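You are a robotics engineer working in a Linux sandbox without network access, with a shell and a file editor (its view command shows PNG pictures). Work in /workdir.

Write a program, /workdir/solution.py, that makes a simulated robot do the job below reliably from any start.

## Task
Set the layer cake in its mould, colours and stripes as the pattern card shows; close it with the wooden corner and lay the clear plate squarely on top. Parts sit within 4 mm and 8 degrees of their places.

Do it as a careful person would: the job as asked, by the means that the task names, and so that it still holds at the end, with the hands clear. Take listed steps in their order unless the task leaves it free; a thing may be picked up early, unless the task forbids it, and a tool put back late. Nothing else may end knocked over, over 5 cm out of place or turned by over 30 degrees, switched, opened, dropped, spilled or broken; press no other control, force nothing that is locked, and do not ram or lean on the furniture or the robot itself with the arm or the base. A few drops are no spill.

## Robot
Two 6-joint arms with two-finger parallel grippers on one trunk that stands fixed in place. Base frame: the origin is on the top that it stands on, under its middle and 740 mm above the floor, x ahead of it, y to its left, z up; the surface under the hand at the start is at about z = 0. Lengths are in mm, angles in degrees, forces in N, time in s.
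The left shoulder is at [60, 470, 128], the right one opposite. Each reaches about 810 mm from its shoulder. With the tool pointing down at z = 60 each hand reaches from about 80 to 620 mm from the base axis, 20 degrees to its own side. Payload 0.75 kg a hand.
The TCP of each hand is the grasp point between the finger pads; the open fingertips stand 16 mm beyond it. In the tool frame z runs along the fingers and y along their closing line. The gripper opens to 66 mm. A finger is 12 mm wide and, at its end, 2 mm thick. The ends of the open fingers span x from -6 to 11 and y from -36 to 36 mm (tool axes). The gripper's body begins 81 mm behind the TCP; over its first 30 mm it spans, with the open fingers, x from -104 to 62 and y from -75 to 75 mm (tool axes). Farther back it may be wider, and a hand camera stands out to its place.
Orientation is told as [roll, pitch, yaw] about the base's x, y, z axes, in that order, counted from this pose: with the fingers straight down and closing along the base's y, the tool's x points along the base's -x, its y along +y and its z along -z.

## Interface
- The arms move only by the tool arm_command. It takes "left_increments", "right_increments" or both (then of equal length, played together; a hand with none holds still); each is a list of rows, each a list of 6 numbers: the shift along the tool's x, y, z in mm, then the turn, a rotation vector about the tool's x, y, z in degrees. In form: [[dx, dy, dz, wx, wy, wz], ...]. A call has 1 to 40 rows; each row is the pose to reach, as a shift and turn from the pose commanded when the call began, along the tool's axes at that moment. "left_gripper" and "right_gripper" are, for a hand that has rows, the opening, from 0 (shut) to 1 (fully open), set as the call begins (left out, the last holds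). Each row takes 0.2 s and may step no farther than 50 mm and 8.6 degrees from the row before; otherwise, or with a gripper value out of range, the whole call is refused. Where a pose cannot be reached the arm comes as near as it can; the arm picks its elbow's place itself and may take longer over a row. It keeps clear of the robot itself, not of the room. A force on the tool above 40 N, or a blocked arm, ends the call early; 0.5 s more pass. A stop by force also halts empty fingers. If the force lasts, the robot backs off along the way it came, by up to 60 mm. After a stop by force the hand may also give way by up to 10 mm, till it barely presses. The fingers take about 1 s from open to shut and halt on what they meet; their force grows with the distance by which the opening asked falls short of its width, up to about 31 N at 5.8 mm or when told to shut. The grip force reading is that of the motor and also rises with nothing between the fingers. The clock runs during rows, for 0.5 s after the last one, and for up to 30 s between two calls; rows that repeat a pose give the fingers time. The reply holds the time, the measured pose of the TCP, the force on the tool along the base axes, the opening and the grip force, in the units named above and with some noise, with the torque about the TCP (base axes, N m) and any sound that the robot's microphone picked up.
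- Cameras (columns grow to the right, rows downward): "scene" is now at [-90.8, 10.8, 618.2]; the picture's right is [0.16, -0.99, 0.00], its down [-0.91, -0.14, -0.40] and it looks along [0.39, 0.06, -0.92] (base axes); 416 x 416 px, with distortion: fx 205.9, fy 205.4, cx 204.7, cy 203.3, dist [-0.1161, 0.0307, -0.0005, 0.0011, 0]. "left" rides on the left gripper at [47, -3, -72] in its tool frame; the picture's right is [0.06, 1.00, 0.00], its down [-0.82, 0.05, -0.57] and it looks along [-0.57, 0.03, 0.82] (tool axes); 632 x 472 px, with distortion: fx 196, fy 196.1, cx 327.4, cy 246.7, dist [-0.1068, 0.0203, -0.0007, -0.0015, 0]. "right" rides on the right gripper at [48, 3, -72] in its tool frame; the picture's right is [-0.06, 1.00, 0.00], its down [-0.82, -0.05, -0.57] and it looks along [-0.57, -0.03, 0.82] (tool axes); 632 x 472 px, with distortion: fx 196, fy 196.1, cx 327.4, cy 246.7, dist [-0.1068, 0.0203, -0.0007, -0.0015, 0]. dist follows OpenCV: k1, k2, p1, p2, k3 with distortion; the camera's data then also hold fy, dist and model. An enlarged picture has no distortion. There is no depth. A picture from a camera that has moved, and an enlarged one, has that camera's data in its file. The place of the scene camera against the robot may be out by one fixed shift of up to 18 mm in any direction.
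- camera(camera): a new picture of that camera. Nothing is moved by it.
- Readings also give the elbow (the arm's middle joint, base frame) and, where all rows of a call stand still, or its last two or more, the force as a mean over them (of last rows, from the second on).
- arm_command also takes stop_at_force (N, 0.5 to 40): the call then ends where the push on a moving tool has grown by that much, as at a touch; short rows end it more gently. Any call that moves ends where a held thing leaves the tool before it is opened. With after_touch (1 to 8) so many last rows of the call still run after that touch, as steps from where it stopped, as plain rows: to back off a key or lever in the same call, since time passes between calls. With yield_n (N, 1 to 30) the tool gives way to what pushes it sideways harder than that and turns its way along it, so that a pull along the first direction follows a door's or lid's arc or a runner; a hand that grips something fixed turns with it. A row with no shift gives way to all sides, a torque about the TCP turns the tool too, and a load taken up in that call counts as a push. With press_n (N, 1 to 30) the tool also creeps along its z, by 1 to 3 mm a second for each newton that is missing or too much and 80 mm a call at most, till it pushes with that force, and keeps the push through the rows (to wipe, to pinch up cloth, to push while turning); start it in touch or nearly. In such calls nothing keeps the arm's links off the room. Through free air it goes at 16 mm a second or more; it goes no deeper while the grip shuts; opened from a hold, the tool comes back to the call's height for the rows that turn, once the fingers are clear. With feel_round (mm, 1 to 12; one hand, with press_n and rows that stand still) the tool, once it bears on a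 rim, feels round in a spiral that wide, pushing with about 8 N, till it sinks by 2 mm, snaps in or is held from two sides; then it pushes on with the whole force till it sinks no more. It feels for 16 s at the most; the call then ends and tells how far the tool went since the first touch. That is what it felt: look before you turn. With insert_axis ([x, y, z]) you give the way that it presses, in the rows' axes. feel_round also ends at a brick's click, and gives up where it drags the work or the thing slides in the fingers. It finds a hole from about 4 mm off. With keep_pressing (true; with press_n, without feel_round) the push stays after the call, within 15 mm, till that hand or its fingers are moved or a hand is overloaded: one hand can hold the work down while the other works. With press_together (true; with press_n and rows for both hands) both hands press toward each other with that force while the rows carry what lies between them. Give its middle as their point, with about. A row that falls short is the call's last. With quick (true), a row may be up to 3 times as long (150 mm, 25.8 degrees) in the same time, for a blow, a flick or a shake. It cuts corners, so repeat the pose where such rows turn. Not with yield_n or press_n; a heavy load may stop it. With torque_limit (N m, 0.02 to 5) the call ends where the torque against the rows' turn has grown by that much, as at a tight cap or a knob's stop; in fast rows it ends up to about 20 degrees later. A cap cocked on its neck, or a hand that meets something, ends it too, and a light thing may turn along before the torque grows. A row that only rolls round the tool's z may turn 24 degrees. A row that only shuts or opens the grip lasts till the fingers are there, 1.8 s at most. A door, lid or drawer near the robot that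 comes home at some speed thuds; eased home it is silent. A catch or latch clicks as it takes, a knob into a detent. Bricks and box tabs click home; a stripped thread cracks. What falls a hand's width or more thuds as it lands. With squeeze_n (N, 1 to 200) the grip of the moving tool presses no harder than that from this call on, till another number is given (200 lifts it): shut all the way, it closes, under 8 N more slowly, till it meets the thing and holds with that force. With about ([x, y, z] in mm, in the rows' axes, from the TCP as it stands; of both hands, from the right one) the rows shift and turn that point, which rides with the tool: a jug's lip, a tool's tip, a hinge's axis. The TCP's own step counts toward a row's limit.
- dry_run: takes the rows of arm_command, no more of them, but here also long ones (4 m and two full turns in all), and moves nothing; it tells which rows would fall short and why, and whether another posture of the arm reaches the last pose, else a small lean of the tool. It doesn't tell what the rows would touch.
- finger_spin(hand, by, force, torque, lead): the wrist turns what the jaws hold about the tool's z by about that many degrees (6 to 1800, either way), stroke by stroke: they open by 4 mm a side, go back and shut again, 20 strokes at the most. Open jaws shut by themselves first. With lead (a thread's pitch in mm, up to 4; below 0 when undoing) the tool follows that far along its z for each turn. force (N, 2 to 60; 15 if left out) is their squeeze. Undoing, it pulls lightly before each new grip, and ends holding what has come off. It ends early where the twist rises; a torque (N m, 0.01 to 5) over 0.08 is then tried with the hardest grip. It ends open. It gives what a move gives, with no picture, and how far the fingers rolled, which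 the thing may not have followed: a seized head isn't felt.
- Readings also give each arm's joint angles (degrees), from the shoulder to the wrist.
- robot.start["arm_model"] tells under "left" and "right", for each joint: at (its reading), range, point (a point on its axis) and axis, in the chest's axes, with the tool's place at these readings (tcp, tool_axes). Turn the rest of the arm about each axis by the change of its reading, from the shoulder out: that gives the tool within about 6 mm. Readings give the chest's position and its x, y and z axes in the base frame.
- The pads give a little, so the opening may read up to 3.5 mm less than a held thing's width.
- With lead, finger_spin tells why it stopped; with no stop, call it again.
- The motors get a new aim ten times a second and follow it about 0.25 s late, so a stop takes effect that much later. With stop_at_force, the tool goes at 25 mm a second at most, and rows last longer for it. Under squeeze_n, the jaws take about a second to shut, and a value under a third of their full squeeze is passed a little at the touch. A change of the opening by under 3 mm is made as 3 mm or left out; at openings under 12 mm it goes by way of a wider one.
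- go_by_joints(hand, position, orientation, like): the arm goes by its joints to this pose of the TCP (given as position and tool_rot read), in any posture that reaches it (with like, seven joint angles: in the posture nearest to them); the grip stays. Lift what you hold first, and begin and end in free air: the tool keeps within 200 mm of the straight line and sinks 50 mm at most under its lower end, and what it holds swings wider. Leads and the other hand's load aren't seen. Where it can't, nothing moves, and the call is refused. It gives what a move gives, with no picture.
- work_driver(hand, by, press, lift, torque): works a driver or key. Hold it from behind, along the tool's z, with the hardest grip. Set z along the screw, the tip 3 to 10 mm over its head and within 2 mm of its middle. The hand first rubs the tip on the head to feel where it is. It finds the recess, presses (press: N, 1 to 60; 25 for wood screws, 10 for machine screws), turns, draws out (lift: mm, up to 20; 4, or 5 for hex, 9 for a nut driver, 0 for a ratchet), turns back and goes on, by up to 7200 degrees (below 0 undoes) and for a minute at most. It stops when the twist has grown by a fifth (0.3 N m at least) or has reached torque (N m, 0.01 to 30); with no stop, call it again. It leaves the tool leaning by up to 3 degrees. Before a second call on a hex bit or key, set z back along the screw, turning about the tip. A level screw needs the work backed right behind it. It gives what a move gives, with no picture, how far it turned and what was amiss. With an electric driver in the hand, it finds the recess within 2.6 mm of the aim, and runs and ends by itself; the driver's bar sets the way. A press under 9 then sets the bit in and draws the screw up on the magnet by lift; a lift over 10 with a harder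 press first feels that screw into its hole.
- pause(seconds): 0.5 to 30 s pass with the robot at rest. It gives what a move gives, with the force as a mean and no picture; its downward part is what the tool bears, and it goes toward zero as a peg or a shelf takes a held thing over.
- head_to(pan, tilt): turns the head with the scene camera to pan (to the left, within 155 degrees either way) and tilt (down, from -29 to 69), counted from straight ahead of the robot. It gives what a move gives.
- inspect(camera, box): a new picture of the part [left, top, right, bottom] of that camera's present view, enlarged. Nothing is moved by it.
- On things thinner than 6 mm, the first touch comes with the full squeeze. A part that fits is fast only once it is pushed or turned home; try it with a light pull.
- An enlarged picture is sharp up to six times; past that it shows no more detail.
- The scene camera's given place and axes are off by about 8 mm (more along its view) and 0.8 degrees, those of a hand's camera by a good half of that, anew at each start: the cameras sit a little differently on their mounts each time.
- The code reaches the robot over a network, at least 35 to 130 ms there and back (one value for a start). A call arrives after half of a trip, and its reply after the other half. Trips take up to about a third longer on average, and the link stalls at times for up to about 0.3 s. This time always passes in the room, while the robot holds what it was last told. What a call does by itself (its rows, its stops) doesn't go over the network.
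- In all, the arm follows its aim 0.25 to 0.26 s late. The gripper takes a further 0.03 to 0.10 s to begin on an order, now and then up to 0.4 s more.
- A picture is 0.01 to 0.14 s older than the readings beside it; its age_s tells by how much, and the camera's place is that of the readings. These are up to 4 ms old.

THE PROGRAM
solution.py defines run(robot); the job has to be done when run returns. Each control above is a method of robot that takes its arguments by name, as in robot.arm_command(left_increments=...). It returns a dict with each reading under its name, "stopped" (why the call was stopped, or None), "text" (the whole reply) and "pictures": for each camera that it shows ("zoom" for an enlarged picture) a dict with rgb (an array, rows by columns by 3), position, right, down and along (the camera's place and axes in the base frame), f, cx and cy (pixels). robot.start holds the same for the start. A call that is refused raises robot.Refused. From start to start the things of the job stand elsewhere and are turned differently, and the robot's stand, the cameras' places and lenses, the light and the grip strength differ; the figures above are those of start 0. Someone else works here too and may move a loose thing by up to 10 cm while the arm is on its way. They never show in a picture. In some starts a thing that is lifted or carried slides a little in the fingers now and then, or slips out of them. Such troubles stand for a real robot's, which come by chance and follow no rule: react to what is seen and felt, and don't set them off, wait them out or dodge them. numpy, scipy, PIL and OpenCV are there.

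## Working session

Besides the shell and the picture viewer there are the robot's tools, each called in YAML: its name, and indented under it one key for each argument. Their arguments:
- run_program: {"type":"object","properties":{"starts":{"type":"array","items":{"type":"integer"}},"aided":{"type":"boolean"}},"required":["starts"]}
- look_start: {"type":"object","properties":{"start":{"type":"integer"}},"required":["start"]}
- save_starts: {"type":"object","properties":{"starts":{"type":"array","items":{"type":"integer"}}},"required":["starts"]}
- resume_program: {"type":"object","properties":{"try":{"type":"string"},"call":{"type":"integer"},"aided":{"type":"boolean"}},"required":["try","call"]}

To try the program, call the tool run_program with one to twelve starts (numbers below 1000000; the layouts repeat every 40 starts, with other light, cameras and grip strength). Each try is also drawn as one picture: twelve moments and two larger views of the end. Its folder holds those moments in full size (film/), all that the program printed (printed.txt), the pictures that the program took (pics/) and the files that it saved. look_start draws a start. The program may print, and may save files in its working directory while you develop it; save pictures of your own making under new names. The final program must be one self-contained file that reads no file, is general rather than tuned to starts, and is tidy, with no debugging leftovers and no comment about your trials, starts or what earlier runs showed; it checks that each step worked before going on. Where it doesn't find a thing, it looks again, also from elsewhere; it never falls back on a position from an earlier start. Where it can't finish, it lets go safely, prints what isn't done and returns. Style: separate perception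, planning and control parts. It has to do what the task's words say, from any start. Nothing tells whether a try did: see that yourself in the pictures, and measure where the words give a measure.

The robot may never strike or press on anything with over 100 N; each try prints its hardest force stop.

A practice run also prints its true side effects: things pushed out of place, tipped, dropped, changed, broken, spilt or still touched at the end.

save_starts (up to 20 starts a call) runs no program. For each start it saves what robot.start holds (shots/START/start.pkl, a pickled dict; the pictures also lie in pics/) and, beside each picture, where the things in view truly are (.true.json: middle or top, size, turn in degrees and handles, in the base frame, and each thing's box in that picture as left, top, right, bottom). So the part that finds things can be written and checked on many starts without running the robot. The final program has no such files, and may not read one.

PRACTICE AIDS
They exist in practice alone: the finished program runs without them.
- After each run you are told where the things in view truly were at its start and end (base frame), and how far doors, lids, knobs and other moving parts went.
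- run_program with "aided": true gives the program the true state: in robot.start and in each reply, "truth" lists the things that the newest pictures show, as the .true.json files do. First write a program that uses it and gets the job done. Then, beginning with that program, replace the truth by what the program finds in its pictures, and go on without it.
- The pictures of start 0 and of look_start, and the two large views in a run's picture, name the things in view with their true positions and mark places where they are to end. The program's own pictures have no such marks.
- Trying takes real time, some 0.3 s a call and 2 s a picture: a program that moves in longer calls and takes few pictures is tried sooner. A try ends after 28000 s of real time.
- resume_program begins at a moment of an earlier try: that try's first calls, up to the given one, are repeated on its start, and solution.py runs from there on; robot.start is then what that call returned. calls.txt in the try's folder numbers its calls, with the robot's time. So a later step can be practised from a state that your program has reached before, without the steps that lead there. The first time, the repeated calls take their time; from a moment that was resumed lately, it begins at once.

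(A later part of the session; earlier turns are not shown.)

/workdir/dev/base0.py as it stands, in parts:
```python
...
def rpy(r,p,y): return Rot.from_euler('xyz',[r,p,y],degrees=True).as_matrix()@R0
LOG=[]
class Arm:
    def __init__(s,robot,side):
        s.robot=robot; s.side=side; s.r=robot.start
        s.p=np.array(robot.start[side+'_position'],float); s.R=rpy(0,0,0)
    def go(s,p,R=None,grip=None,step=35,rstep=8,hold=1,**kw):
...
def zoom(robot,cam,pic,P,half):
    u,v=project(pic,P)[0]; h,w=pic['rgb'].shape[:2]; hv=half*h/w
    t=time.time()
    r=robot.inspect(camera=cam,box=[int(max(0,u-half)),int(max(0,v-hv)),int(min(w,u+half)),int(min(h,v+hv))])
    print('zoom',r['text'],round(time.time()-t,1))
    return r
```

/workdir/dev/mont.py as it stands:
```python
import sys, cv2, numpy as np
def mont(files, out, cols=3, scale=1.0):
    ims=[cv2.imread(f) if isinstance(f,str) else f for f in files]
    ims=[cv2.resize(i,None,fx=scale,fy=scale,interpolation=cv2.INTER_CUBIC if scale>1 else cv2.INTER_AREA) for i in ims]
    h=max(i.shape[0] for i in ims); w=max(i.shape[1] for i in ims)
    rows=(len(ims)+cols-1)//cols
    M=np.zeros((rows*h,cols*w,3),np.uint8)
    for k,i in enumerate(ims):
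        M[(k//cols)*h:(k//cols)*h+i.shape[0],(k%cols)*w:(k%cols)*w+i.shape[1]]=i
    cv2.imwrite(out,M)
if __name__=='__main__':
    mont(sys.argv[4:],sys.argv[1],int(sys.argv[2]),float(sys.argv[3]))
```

View /workdir/view/a.png

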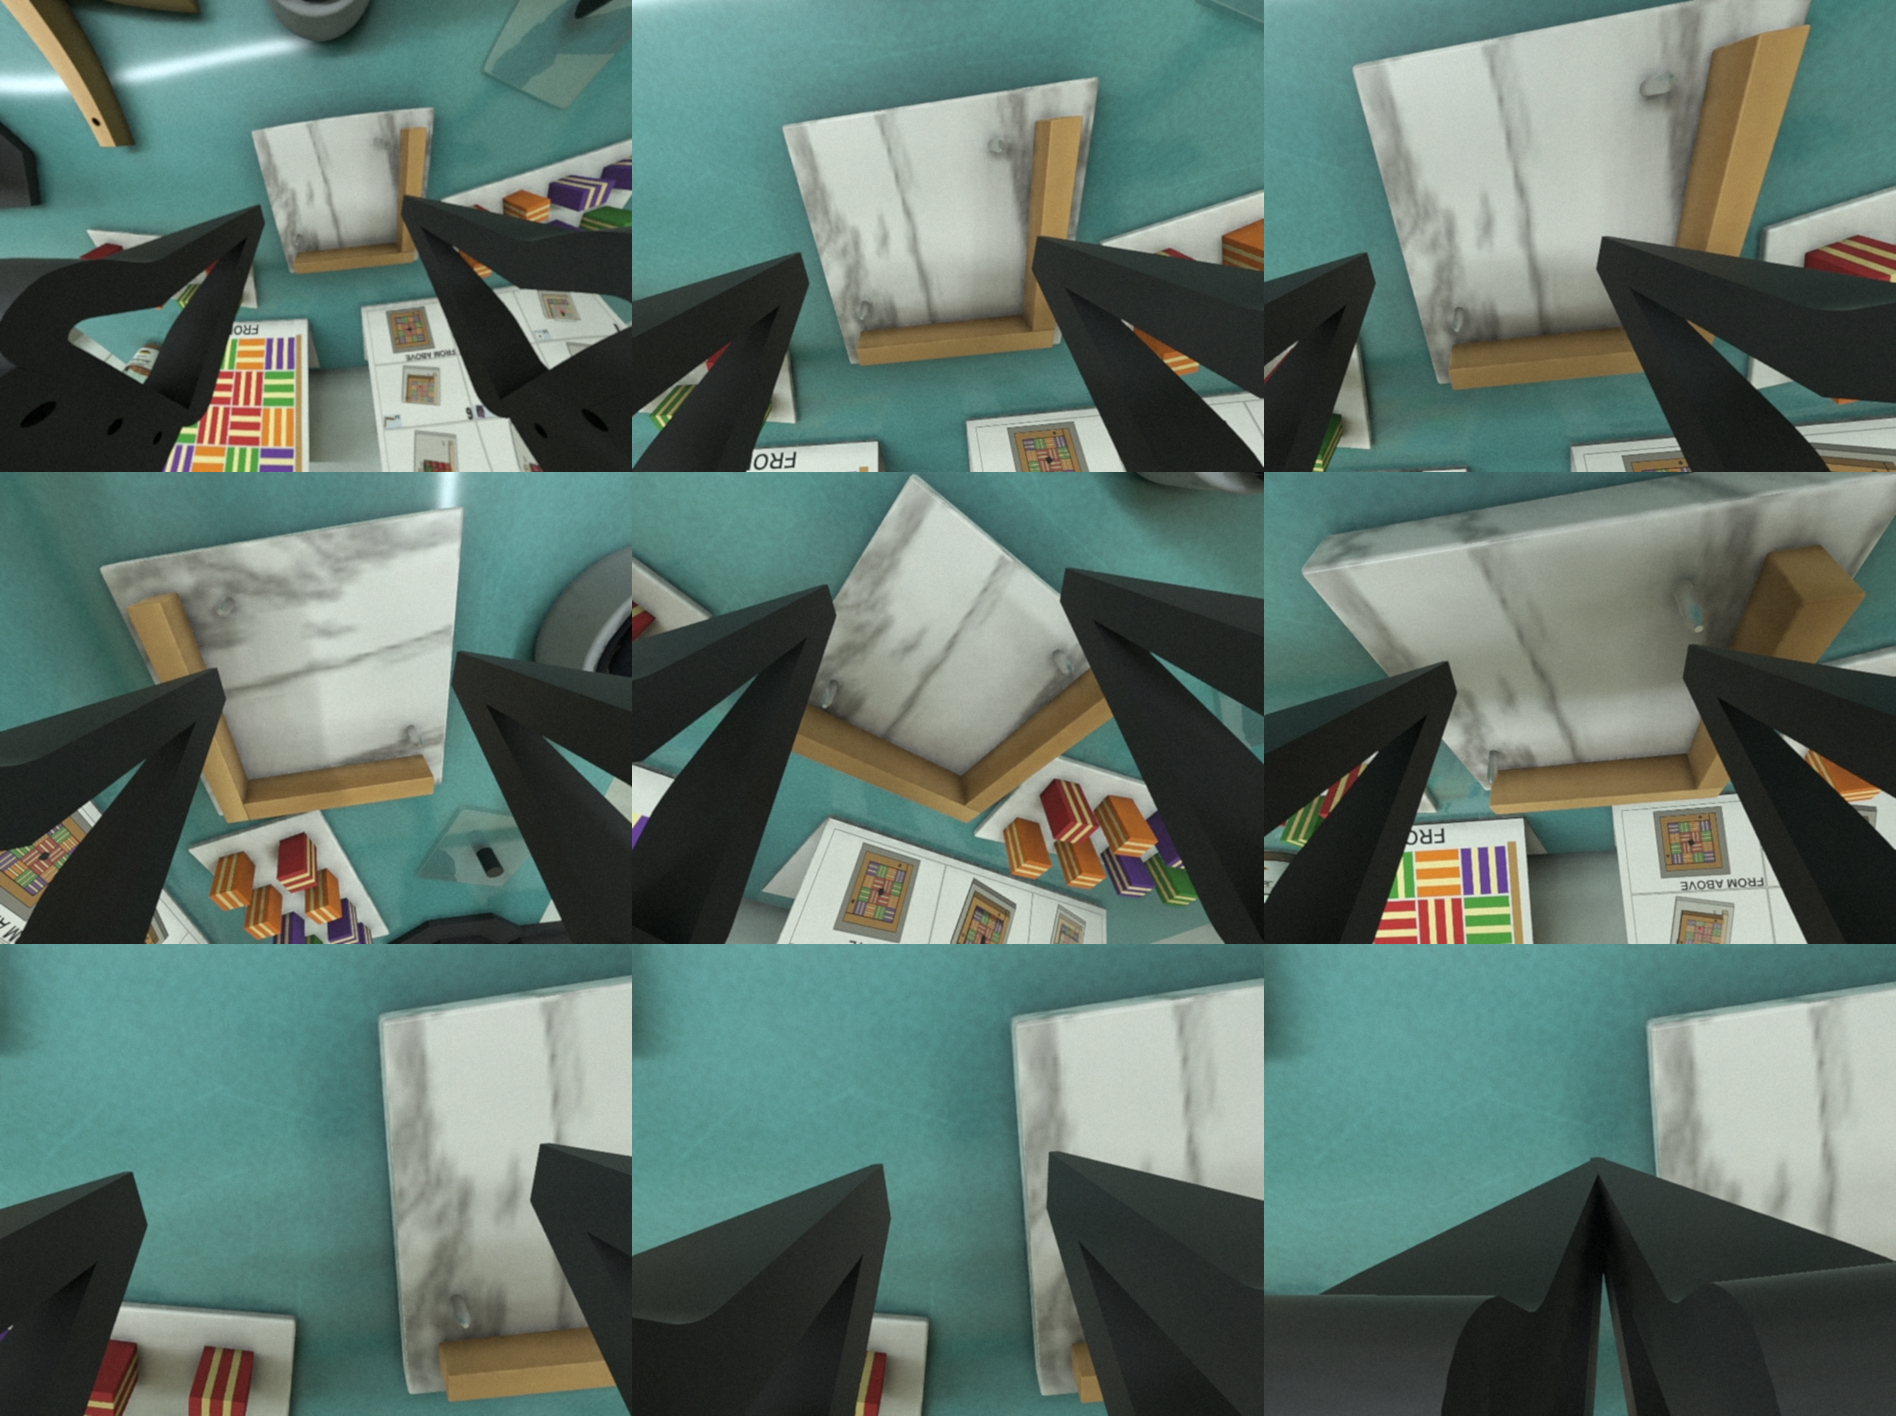

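View /workdir/view/b.png

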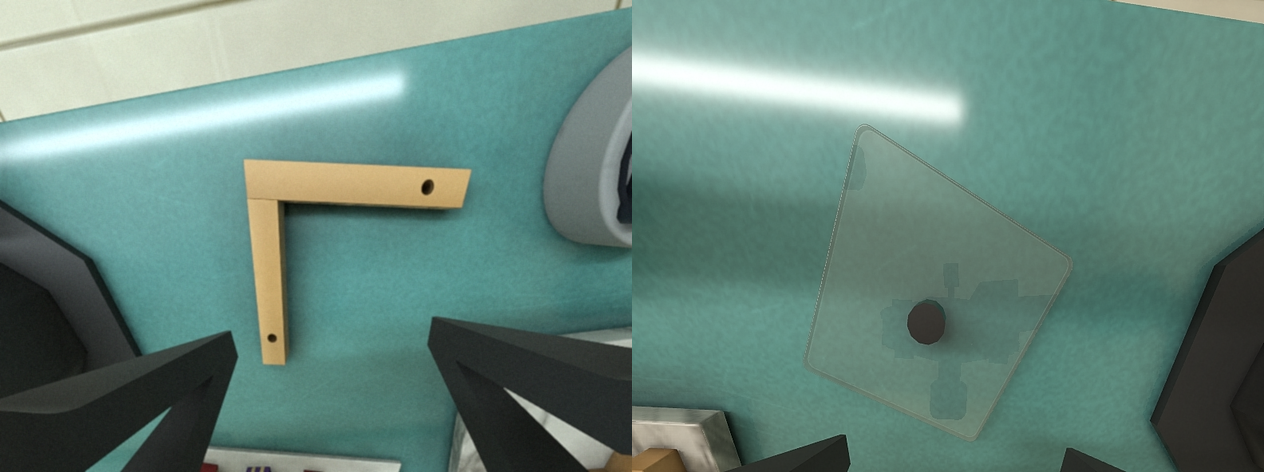

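```bash
cd /workdir; cat > dev/meas.py <<'E'
import numpy as np, cv2, json
from scipy.spatial.transform import Rotation as Rot
from scipy.optimize import least_squares
from scipy.ndimage import map_coordinates, gaussian_filter1d
def load(f):
    d=json.load(open(f+'.json')); d['rgb']=cv2.imread(f+'.png')[...,::-1].copy()
    d['R']=Rot.from_matrix(np.array([d['right'],d['down'],d['along']])).as_matrix(); d['p']=np.array(d['position']); return d
def proj(d,x,P):
    R=Rot.from_rotvec(x[:3]).as_matrix(); q=(np.atleast_2d(P)-x[3:6])@R.T
    return q[:,:2]/q[:,2:]*d['f']+[d['cx'],d['cy']]
def pnp(d,P,uv,off):
    x0=np.r_[Rot.from_matrix(d['R']).as_rotvec(),d['p']-off]
    return least_squares(lambda x:(proj(d,x,P)-uv).ravel(),x0).x
def box_edges(lo,hi):
    E=[]
    for a in range(3):
        b,c=(a+1)%3,(a+2)%3
        for s in (lo,hi):
            for t in (lo,hi):
                p=np.zeros(3); p[b]=s[b]; p[c]=t[c]; q=p.copy(); p[a]=lo[a]; q[a]=hi[a]; E.append((p,q))
    return E
def visible(P,o,boxes):
    d=P-o; ok=np.ones(len(P),bool)
    for lo,hi in boxes:
        lo=np.array(lo)+.05; hi=np.array(hi)-.05
        t1=(lo-o)/d; t2=(hi-o)/d; tn=np.minimum(t1,t2).max(1); tf=np.maximum(t1,t2).min(1)
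        ok&=~((tn<tf)&(tn<1)&(tf>0))
    return ok
def search(img,uv,n,rng):
    s=np.arange(-rng-3,rng+3.01,.25); t=np.c_[-n[:,1],n[:,0]]
    prof=0
    for k in (-2,-1,0,1,2):
        xy=uv[:,None]+s[None,:,None]*n[:,None]+k*t[:,None]
        prof=prof+np.stack([map_coordinates(img[...,c].astype(float),[xy[...,1],xy[...,0]],order=1) for c in range(3)],-1)/5
    g=np.linalg.norm(gaussian_filter1d(prof,3,axis=1,order=1),axis=2)*4
    g[:,abs(s)>rng]=0
    k=g.argmax(1); return s[k],g.max(1),prof.max(2).min(1)
def bundle(pics,xs,geo,model,free,N=30,dark=45,show=None):
    fr=np.linspace(.06,.94,N)
    def pts(g):
        E,B=model(g); E=np.array(E)
        return (E[:,0,None]+(E[:,1]-E[:,0])[:,None]*fr[None,:,None]).reshape(-1,3),np.repeat(E[:,1]-E[:,0],N,0),B
    for rng in (6,4,3,2,2):
        P,T,B=pts(geo); obs=[]
        for d,x in zip(pics,xs):
            uv=proj(d,x,P); t=proj(d,x,P+T*1e-3)-uv; t/=np.linalg.norm(t,axis=1)[:,None]; n=np.c_[-t[:,1],t[:,0]]
            h,w=d['rgb'].shape[:2]
            ok=visible(P,x[3:],B)&(uv>8).all(1)&(uv<[w-8,h-8]).all(1)
            s,g,mn=search(d['rgb'],uv,n,rng); ok&=(g>3)&(mn>dark)&(abs(s)<rng-.1)
            obs.append((np.where(ok)[0],(uv+s[:,None]*n)[ok],n[ok]))
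        def res(z):
            g=dict(geo); g.update(zip(free,z)); P=pts(g)[0]; z=z[len(free):].reshape(-1,6)
            return np.concatenate([((proj(d,x,P[i])-q)*n).sum(1) for d,x,(i,q,n) in zip(pics,z,obs)])
        r=least_squares(res,np.r_[[geo[k] for k in free],np.ravel(xs)],loss='cauchy',f_scale=.5,x_scale='jac')
        geo.update(zip(free,r.x)); xs=r.x[len(free):].reshape(-1,6)
    print({k:round(float(v),2) for k,v in geo.items()},'med',np.median(abs(r.fun)))
    if show:
        from mont import mont
        P=pts(geo)[0]; ims=[]
        for d,x,(i,q,n) in zip(pics,xs,obs):
            im=cv2.resize(d['rgb'][...,::-1],None,fx=2,fy=2)
            uv=proj(d,x,P[i]); e=abs(((uv-q)*n).sum(1))
            for u,k in zip(uv,e): cv2.circle(im,tuple(int(v) for v in u*2+1),2,(0,255,0) if k<.6 else (0,0,255),-1)
            ims.append(im)
        mont(ims,show,3,.5)
    return xs,geo
E
cat > dev/m1.py <<'E'
import sys; sys.path.insert(0,'dev')
from meas import *
D='runs/005_start2/pics/'
pics=[load(D+f'{k:03d}_zoom') for k in (5,8,11,15,18)]+[load('runs/004_start1/pics/007_zoom')]
g=dict(h=20,H=52,au=55,av=55,tu=15,tv=15,eu=70,ev=70)
def model(g):
    B=[([-90,-90,0],[90,90,g['h']]),([g['au'],-g['ev'],g['h']],[g['au']+g['tu'],g['av']+g['tv'],g['H']]),([-g['eu'],g['av'],g['h']],[g['au'],g['av']+g['tv'],g['H']])]
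    return sum([box_edges(*b) for b in B],[]),B
FR,FL,BR,BL=[-90,-90,20],[-90,90,20],[90,-90,20],[90,90,20]
lab=[([FR,FL,BR,BL],[(151,128),(466,79),(218,362),(428,343)]),
([FR,BR,[-70,70,52],[-70,55,52],[70,-70,52]],[(90,68),(175,381),(545,26),(496,35),(189,388)]),
([FL,FR,BR,[70,-70,52],[70,70,52]],[(101,97),(462,36),(441,309),(433,323),(227,350)]),
([FR,[55,55,52],[70,70,52],[55,55,20]],[(281,3),(335,335),(337,348),(328,305)]),
([FR,[70,-70,52],[55,-70,52],[-70,55,52],[-70,70,52]],[(39,99),(228,341),(227,332),(530,130),(600,121)]),
([FR,FL,BR,BL],[(372,345),(36,337),(356,70),(62,65)])]
xs=[pnp(d,np.array(P,float),np.array(u,float),[207,11,0]) for d,(P,u) in zip(pics,lab)]
xs,g=bundle(pics,xs,g,model,list(g)[:1]+list(g)[2:],show='view/a.png')
xs,g=bundle(pics,xs,g,model,list(g)[:1]+list(g)[2:],show='view/a.png')
import pickle; pickle.dump(xs,open('dev/m1.pkl','wb'))
M=Rot.from_euler('z',1,degrees=True).as_matrix()
for d,x in zip(pics[:5],xs):
    R=Rot.from_rotvec(x[:3]).as_matrix()@M.T; p=M@x[3:]+[207,11,0]
    print('cam err',(p-d['p']).round(1),Rot.from_matrix(R.T@d['R']).as_rotvec(degrees=True).round(2))
E
python3 dev/m1.py
```

```text
{'h': 26.41, 'H': 52.0, 'au': 56.47, 'av': 56.55, 'tu': 15.76, 'tv': 15.69, 'eu': 73.57, 'ev': 73.77} med 0.2543682531785917
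{'h': 26.38, 'H': 52.0, 'au': 56.45, 'av': 56.54, 'tu': 15.74, 'tv': 15.67, 'eu': 73.62, 'ev': 73.63} med 0.2514528091463429
cam err [ 7.1 -3.2  4.8] [ 1.04  3.41 -3.12]
cam err [ 6.  -1.7  4.1] [ 0.88  3.09 -3.7 ]
cam err [ 324.6 -347.1 -324.7] [52.21 78.24  0.59]
cam err [2.2 2.4 2.6] [ 0.98  2.91 -4.05]
cam err [8.3 6.2 3.7] [-1.63  4.   -5.55]
```

View /workdir/view/a.png

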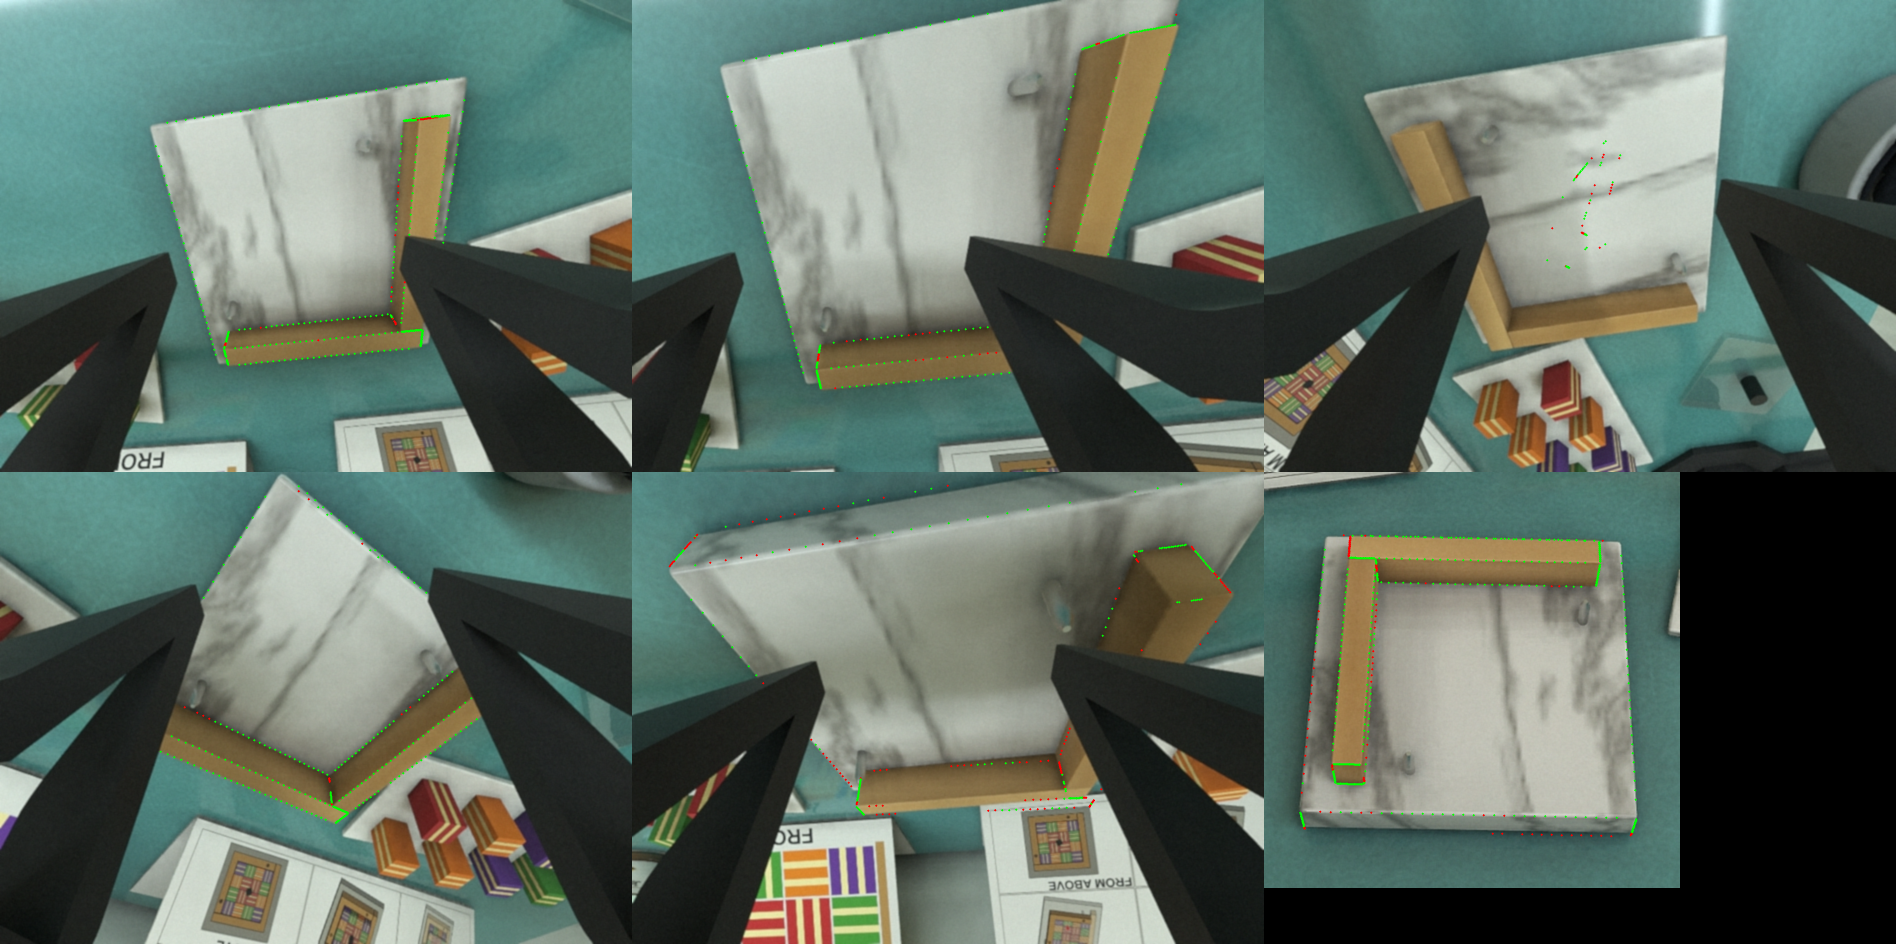

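```bash
cd /workdir; cat > dev/m1.py <<'E'
import sys; sys.path.insert(0,'dev')
from meas import *
D='runs/005_start2/pics/'
pics=[load(D+f'{k:03d}_zoom') for k in (5,8,11,15,18)]+[load('runs/004_start1/pics/007_zoom')]
g=dict(h=25,H=52,au=56.5,av=56.5,tu=16,tv=16,eu=73.5,ev=73.5,hb=0)
def model(g):
    B=[([-89.7,-89.7,g['hb']],[89.7,89.7,g['h']-.3]),([g['au'],-g['ev'],g['h']],[g['au']+g['tu'],g['av']+g['tv'],g['H']]),([-g['eu'],g['av'],g['h']],[g['au'],g['av']+g['tv'],g['H']])]
    return sum([box_edges(*b) for b in B],[]),B
h=25
FR,FL,BR,BL=[-90,-90,h],[-90,90,h],[90,-90,h],[90,90,h]
lab=[([FR,FL,BR,BL],[(151,128),(466,79),(218,362),(428,343)]),
([FR,BR,[-73,72,52],[-73,56,52],[72,-73,52]],[(90,68),(175,381),(545,26),(496,35),(189,388)]),
([BR,FR,FL,[-73,72,52],[72,72,52]],[(101,97),(462,36),(441,309),(433,316),(227,350)]),
([FR,[56,56,52],[72,72,52],[56,56,h]],[(281,3),(335,335),(337,348),(328,305)]),
([FR,[-90,-90,0],[72,-73,52],[56,-73,52],[-73,56,52],[-73,72,52],[-73,56,h]],[(39,99),(66,62),(228,341),(227,332),(535,130),(600,121),(508,80)]),
([FR,FL,BR,BL],[(372,341),(36,337),(356,70),(62,65)])]
xs=[pnp(d,np.array(P,float),np.array(u,float),[207,11,0]) for d,(P,u) in zip(pics,lab)]
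xs,g=bundle(pics,xs,g,model,list(g)[:1]+list(g)[2:])
xs,g=bundle(pics,xs,g,model,list(g)[:1]+list(g)[2:])
import pickle; pickle.dump(xs,open('dev/m1.pkl','wb'))
M=Rot.from_euler('z',1,degrees=True).as_matrix()
for d,x in zip(pics[:5],xs):
    R=Rot.from_rotvec(x[:3]).as_matrix()@M.T; p=M@x[3:]+[207,11,0]
    print('cam err',(p-d['p']).round(1),Rot.from_matrix(R.T@d['R']).as_rotvec(degrees=True).round(2))
# pins: crops
from mont import mont
ims=[]
for pin in ([37,-65],[-65,37]):
  for d,x in zip(pics,xs):
    u=proj(d,x,np.array([[*pin,33]]))[0].astype(int)
    im=cv2.getRectSubPix(d['rgb'][...,::-1].copy(),(71,71),(float(u[0]),float(u[1])))
    im=cv2.resize(im,None,fx=4,fy=4,interpolation=cv2.INTER_CUBIC); print(u-35)
    for z in (g['h'],36,41,46):
        v=(proj(d,x,np.array([[*pin,z]]))[0]-(u-35)+.5)*4
        cv2.circle(im,tuple(v.astype(int).tolist()),2,(0,0,255),-1)
    ims.append(im)
mont(ims,'view/a.png',6,1)
E
python3 dev/m1.py
```

```text
{'h': 26.47, 'H': 52.0, 'au': 56.15, 'av': 56.38, 'tu': 15.6, 'tv': 15.6, 'eu': 73.39, 'ev': 73.26, 'hb': 4.97} med 0.24387461386472842
{'h': 26.48, 'H': 52.0, 'au': 56.14, 'av': 56.34, 'tu': 15.6, 'tv': 15.6, 'eu': 73.39, 'ev': 73.27, 'hb': 5.02} med 0.2492196532793882
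cam err [ 7.2 -2.9  3.9] [ 0.99  3.37 -3.12]
cam err [ 6.3 -1.7  3.5] [ 0.93  3.11 -3.68]
cam err [-1.   3.5 -0.2] [ 1.36  3.06 -3.62]
cam err [5.5 1.4 1.6] [ 1.31  3.35 -3.59]
cam err [ 6.3 -4.8  4.6] [ 1.38  3.37 -3.66]
[197 278]
[159 287]
[181  98]
[159 186]
[196 257]
[284 100]
[335 107]
[366  47]
[378 231]
[400 154]
[404  88]
[101 258]
```

View /workdir/view/a.png

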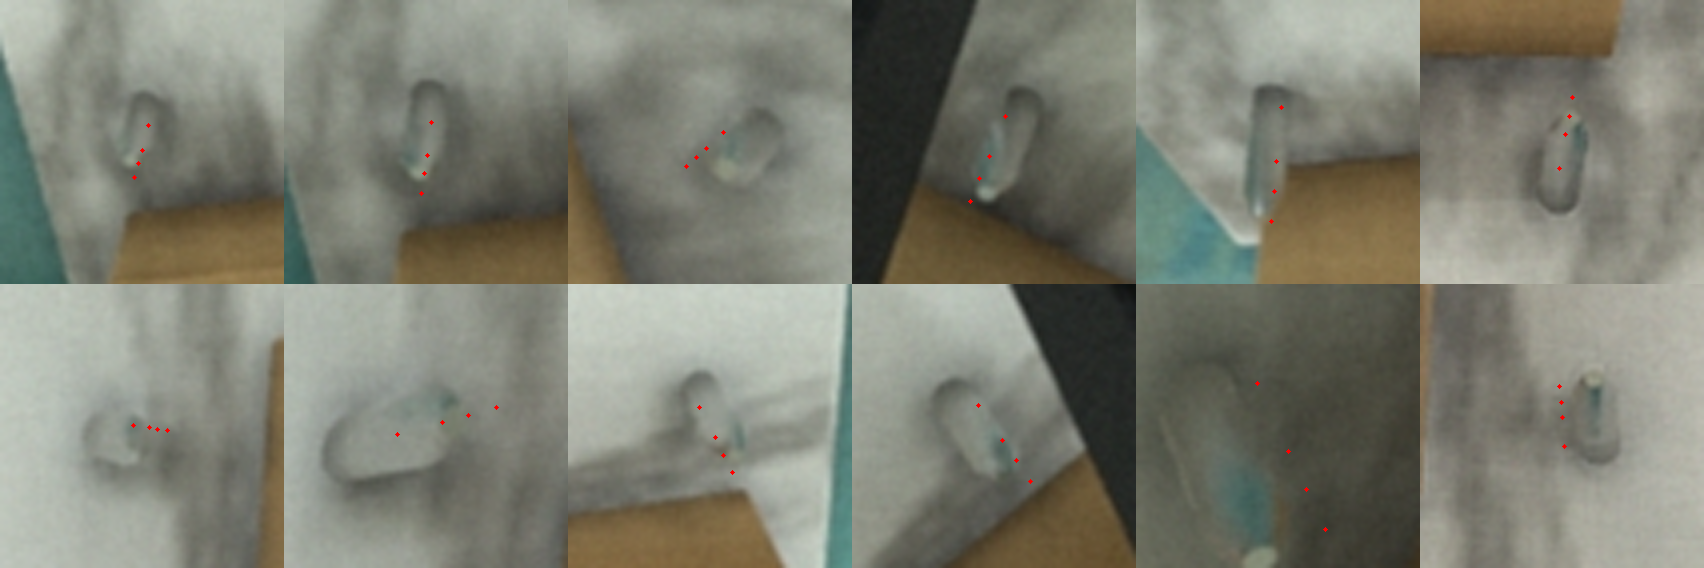

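```bash
cd /workdir; cat > dev/m2.py <<'E'
import sys; sys.path.insert(0,'dev')
from meas import *
import pickle
D='runs/005_start2/pics/'
pics=[load(D+f'{k:03d}_zoom') for k in (5,8,11,15,18)]+[load('runs/004_start1/pics/007_zoom')]
xs=pickle.load(open('dev/m1.pkl','rb'))
o=np.array([[197,278],[159,287],[181,98],[159,186],[196,257],[284,100],[335,107],[366,47],[378,231],[400,154],[404,88],[101,258]])
t=np.array([(132,163),(136,174),(154,170),(136,193),(122,210),(152,116),(134,166),(163,148),(165,176),(150,188),(124,272),(172,93)])/4-.5+o
for k in (0,6):
    r=least_squares(lambda P:np.concatenate([proj(d,x,P)[0]-u for d,x,u in zip(pics,xs,t[k:k+6])]),[0,0,40.],loss='soft_l1'); print(r.x,r.fun.round(1))
# corner
pics=[load(D+'029_zoom'),load('runs/004_start1/pics/008_zoom')]
g=dict(H=26,t=16,l1=112,l2=112)
def model(g):
    # inner corner at origin; legs along +u (right leg) and +v (front leg)
    B=[([0,-g['t'],0],[g['l1'],0,g['H']]),([-g['t'],-g['t'],0],[0,g['l2'],g['H']])]
    return sum([box_edges(*b) for b in B],[]),B
P=np.array([[-16,-16,26],[-16,112,26],[0,112,26],[112,0,26],[112,-16,26]],float)
xs=[pnp(pics[0],P,np.array([(244,159),(471,169),(464,202),(287,364),(263,364)],float),[0,-180,0]),
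    pnp(pics[1],P,np.array([(1136,490),(718,571),(705,505),(955,93),(1005,87)])/1.5-[416,0],[0,-250,0])]
xs,g=bundle(pics,xs,g,model,['H','t','l2'])
xs,g=bundle(pics,xs,g,model,['H','t','l2'],show='view/a.png')
print(xs[:,3:],[d['p'] for d in pics])
def hit(d,x,u,z):
    R=Rot.from_rotvec(x[:3]).as_matrix(); r=np.c_[(np.atleast_2d(u)-[d['cx'],d['cy']])/d['f'],np.ones(len(u))]@R
    return x[3:]+r*((z-x[5])/r[:,2:])
for d,x in zip(pics,xs):
    m=(d['rgb'][...,0]<120).astype(np.uint8); n,lab,st,ce=cv2.connectedComponentsWithStats(m)
    for k in range(1,n):
        if 30<st[k,4]<400:
            v,u=np.where(lab==k); Q=hit(d,x,np.c_[u,v],g['H']); print(Q.mean(0).round(2),4*Q.std(0).round(2))
# plate from scene zoom
d=load('runs/004_start1/pics/009_zoom'); x=np.r_[Rot.from_matrix(d['R']).as_rotvec(),d['p']]
Q=hit(d,x,np.array([(1362,211),(1686,79),(1774,384),(1432,543)])/1.5-[832,0],4); print(Q, np.linalg.norm(Q-np.roll(Q,1,0),axis=1), Q.mean(0))
for z in (4,24,29,34):
  Q=hit(d,x,np.array([(1539,280),(1510,280),(1568,280),(1560,294)])/1.5-[832,0],z); print(z,Q.round(1).tolist())
d=load('runs/004_start1/pics/008_zoom'); x=np.r_[Rot.from_matrix(d['R']).as_rotvec(),d['p']]
Q=hit(d,x,np.array([(1136,490),(718,571),(705,505),(955,93),(1005,87)])/1.5-[416,0],26); print(np.linalg.norm(Q-np.roll(Q,1,0),axis=1))
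E
python3 dev/m2.py
```

```text
[ 32.71652642 -64.41461162  47.4108499 ] [ 0.  -0.4 -0.  -0.3 -0.2 -0.3 -0.7 -0.5  1.9  2.  -0.5  0.5]
[-63.78986917  32.40612103  46.71219515] [-0.1 -1.1 -0.2  0.  -1.5 -1.6  0.4  0.6  0.7  0.1  0.7 -0.2]
{'H': 26.82, 't': 18.08, 'l1': 112.0, 'l2': 112.25} med 0.23157158411546436
{'H': 26.83, 't': 18.07, 'l1': 112.0, 'l2': 112.26} med 0.20865594886866326
[[  8.32954205  30.17935642 225.35640426]
 [-86.99373261 194.08174897 653.6672076 ]] [array([  11.2, -185.3,  219.8]), array([-77. , -10.5, 629.5])]
[-42.86 -52.22  26.83] [11.52 73.28  0.  ]
[-36.17 -94.79  26.83] [ 3.04 18.6   0.  ]
[ -29.75 -132.59   26.83] [10.64 54.32  0.  ]
[-8.95 89.13 26.83] [7.28 6.92 0.  ]
[88.93 -9.11 26.83] [6.68 6.96 0.  ]
[239.78 -39.51  26.83] [10.88 20.12  0.  ]
[239.79 -23.37  26.83] [10.24 15.    0.  ]
[240.23  22.4   26.83] [ 4.16 23.08  0.  ]
[88.98 -9.   26.83] [7.52 7.92 0.  ]
[-9.05 89.27 26.83] [7.56 7.72 0.  ]
[[112.38676335 268.63890314   4.        ]
 [143.55479248 164.88072001   4.        ]
 [ 41.75461283 133.66372416   4.        ]
 [  9.63580581 234.99602328   4.        ]] [108.11846577 108.33838935 106.47899984 106.30076486] [ 76.83299362 200.54484265   4.        ]
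4 [[82.9, 209.2, 4.0], [84.1, 218.5, 4.0], [81.7, 200.0, 4.0], [77.7, 202.2, 4.0]]
24 [[77.8, 202.2, 24.0], [78.9, 211.2, 24.0], [76.7, 193.2, 24.0], [72.7, 195.4, 24.0]]
29 [[76.5, 200.5, 29.0], [77.6, 209.3, 29.0], [75.4, 191.6, 29.0], [71.5, 193.7, 29.0]]
34 [[75.2, 198.7, 34.0], [76.4, 207.5, 34.0], [74.1, 189.9, 34.0], [70.2, 192.0, 34.0]]
[124.43996987 125.07931253  17.79777092 152.65354741  16.62383862]
```

```bash
cd /workdir; cat > dev/e2.py <<'E'
def run(robot):
    L=Arm(robot,'left'); R=Arm(robot,'right')
    L.go([230,110,150],rpy(0,0,0),grip=27/66)
    R.go([230,-170,200],rpy(0,0,0))
    r=R.go([230,-110,150],rpy(0,-40,90))
    for yaw in (0,-90,-45):
        r=L.go([230,110,150],rpy(0,0,yaw))
        pic=robot.camera(camera='right')['pictures']['right']
        zoom(robot,'right',pic,np.array(r['left_position'])+[0,0,40],90)
    L.go([200,300,200],rpy(0,0,0))
    R.go([200,-60,150],rpy(0,0,0))
    for g in (1,27/66,0):
        R.go([170,0,110],grip=g,hold=5); robot.camera(camera='right')
    p=np.array([200,-10,100.])
    R.go(p+[0,0,30],grip=1)
    def step(d):
        r=R.go(R.p+d,hold=0)
        z=robot.inspect(camera='right',box=[140,40,520,324])['pictures']['zoom']
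        LOG[-1]['pic']=z
    step([0,0,-30])
    for ax in range(3):
        for s in (1,-1,1):
            for k in range(6 if ax<2 else 8):
                d=np.zeros(3); d[ax]=s*(1.5 if ax<2 else 2); step(d)
    for k in range(5):
        r=robot.pause(seconds=3); print(r['right_position'])
    pickle.dump(LOG,open('log.pkl','wb'))
E
cat dev/base0.py dev/e2.py | sed "s/print(len(LOG),s.side.*/open('steps.txt','a').write(str((len(LOG),p.round(1).tolist(),r[s.side+'_position'],r[s.side+'_tool_rot'],r[s.side+'_force'],r['stopped']))+'\\\\n')/" > solution.py
```

```text
(no output)
```

run_program:
  starts: [2]

```text
start 2: the program ran to its end; ended at 101 s after 148 calls; force stops 0; side effects: none; picture: runs/006_start2/film.png
truly, at the start (base frame, mm): cake mould middle [207.0, 11.0, 26.0], turned -89.0 degrees; striped cake block middle [212.0, 295.0, 27.0], turned 20.0 degrees; striped cake block middle [310.0, -372.0, 27.0], turned -97.0 degrees; striped cake block middle [306.0, 189.0, 27.0], turned -78.0 degrees; striped cake block middle [197.0, 356.0, 27.0], turned 23.0 degrees; striped cake block middle [291.0, 250.0, 27.0], turned -73.0 degrees; striped cake block middle [272.0, -235.0, 27.0], turned -106.0 degrees; striped cake block middle [242.0, 173.0, 27.0], turned 18.0 degrees; striped cake block middle [336.0, -249.0, 27.0], turned -3.0 degrees; striped cake block middle [349.0, -187.0, 27.0], turned -108.0 degrees; striped cake block middle [246.0, -359.0, 27.0], turned -108.0 degrees; striped cake block middle [285.0, -174.0, 27.0], turned -15.0 degrees; striped cake block middle [323.0, -311.0, 27.0], turned -103.0 degrees; striped cake block middle [276.0, 311.0, 27.0], turned -68.0 degrees; striped cake block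 middle [227.0, 234.0, 27.0], turned -68.0 degrees; striped cake block middle [261.0, 372.0, 27.0], turned -71.0 degrees
truly, at the end (base frame, mm): cake mould middle [207.0, 11.0, 26.0], turned -89.0 degrees; striped cake block middle [212.0, 295.0, 27.0], turned 20.0 degrees; striped cake block middle [310.0, -372.0, 27.0], turned -97.0 degrees; striped cake block middle [306.0, 189.0, 27.0], turned -78.0 degrees; striped cake block middle [197.0, 356.0, 27.0], turned 23.0 degrees; striped cake block middle [291.0, 250.0, 27.0], turned -73.0 degrees; striped cake block middle [272.0, -235.0, 27.0], turned -106.0 degrees; striped cake block middle [242.0, 173.0, 27.0], turned 18.0 degrees; striped cake block middle [336.0, -249.0, 27.0], turned -3.0 degrees; striped cake block middle [349.0, -187.0, 27.0], turned -108.0 degrees; striped cake block middle [246.0, -359.0, 27.0], turned -108.0 degrees; striped cake block middle [285.0, -174.0, 27.0], turned -15.0 degrees; striped cake block middle [323.0, -311.0, 27.0], turned -103.0 degrees; striped cake block middle [276.0, 311.0, 27.0], turned -68.0 degrees; striped cake block middle [227.0, 234.0, 27.0], turned -68.0 degrees; striped cake block middle [261.0, 372.0, 27.0], turned -71.0 degrees
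zoom 3.25 times; it has an f, cx and cy of its own 0.5
zoom 3.27 times; it has an f, cx and cy of its own 0.6
zoom 3.27 times; it has an f, cx and cy of its own 0.5
[208.2, -4.4, 108.8]
[208.2, -4.2, 109.4]
[208.2, -4.0, 109.9]
[208.3, -3.9, 110.4]
[208.3, -3.8, 110.7]
```

```bash
cd /workdir; d=$(ls -d runs/* | tail -1); ls $d/pics | grep -v json | head -14| tr '\n' ' '; python3 dev/mont.py view/a.png 3 1 $(ls $d/pics/*zoom.png | head -3) $(ls $d/pics/*right.png | tail -3)
```

```text
000_left.png 000_right.png 000_scene.png 006_right.png 007_zoom.png 009_right.png 010_zoom.png 013_right.png 014_zoom.png 019_right.png 021_right.png 024_right.png 027_zoom.png 029_zoom.png 
```

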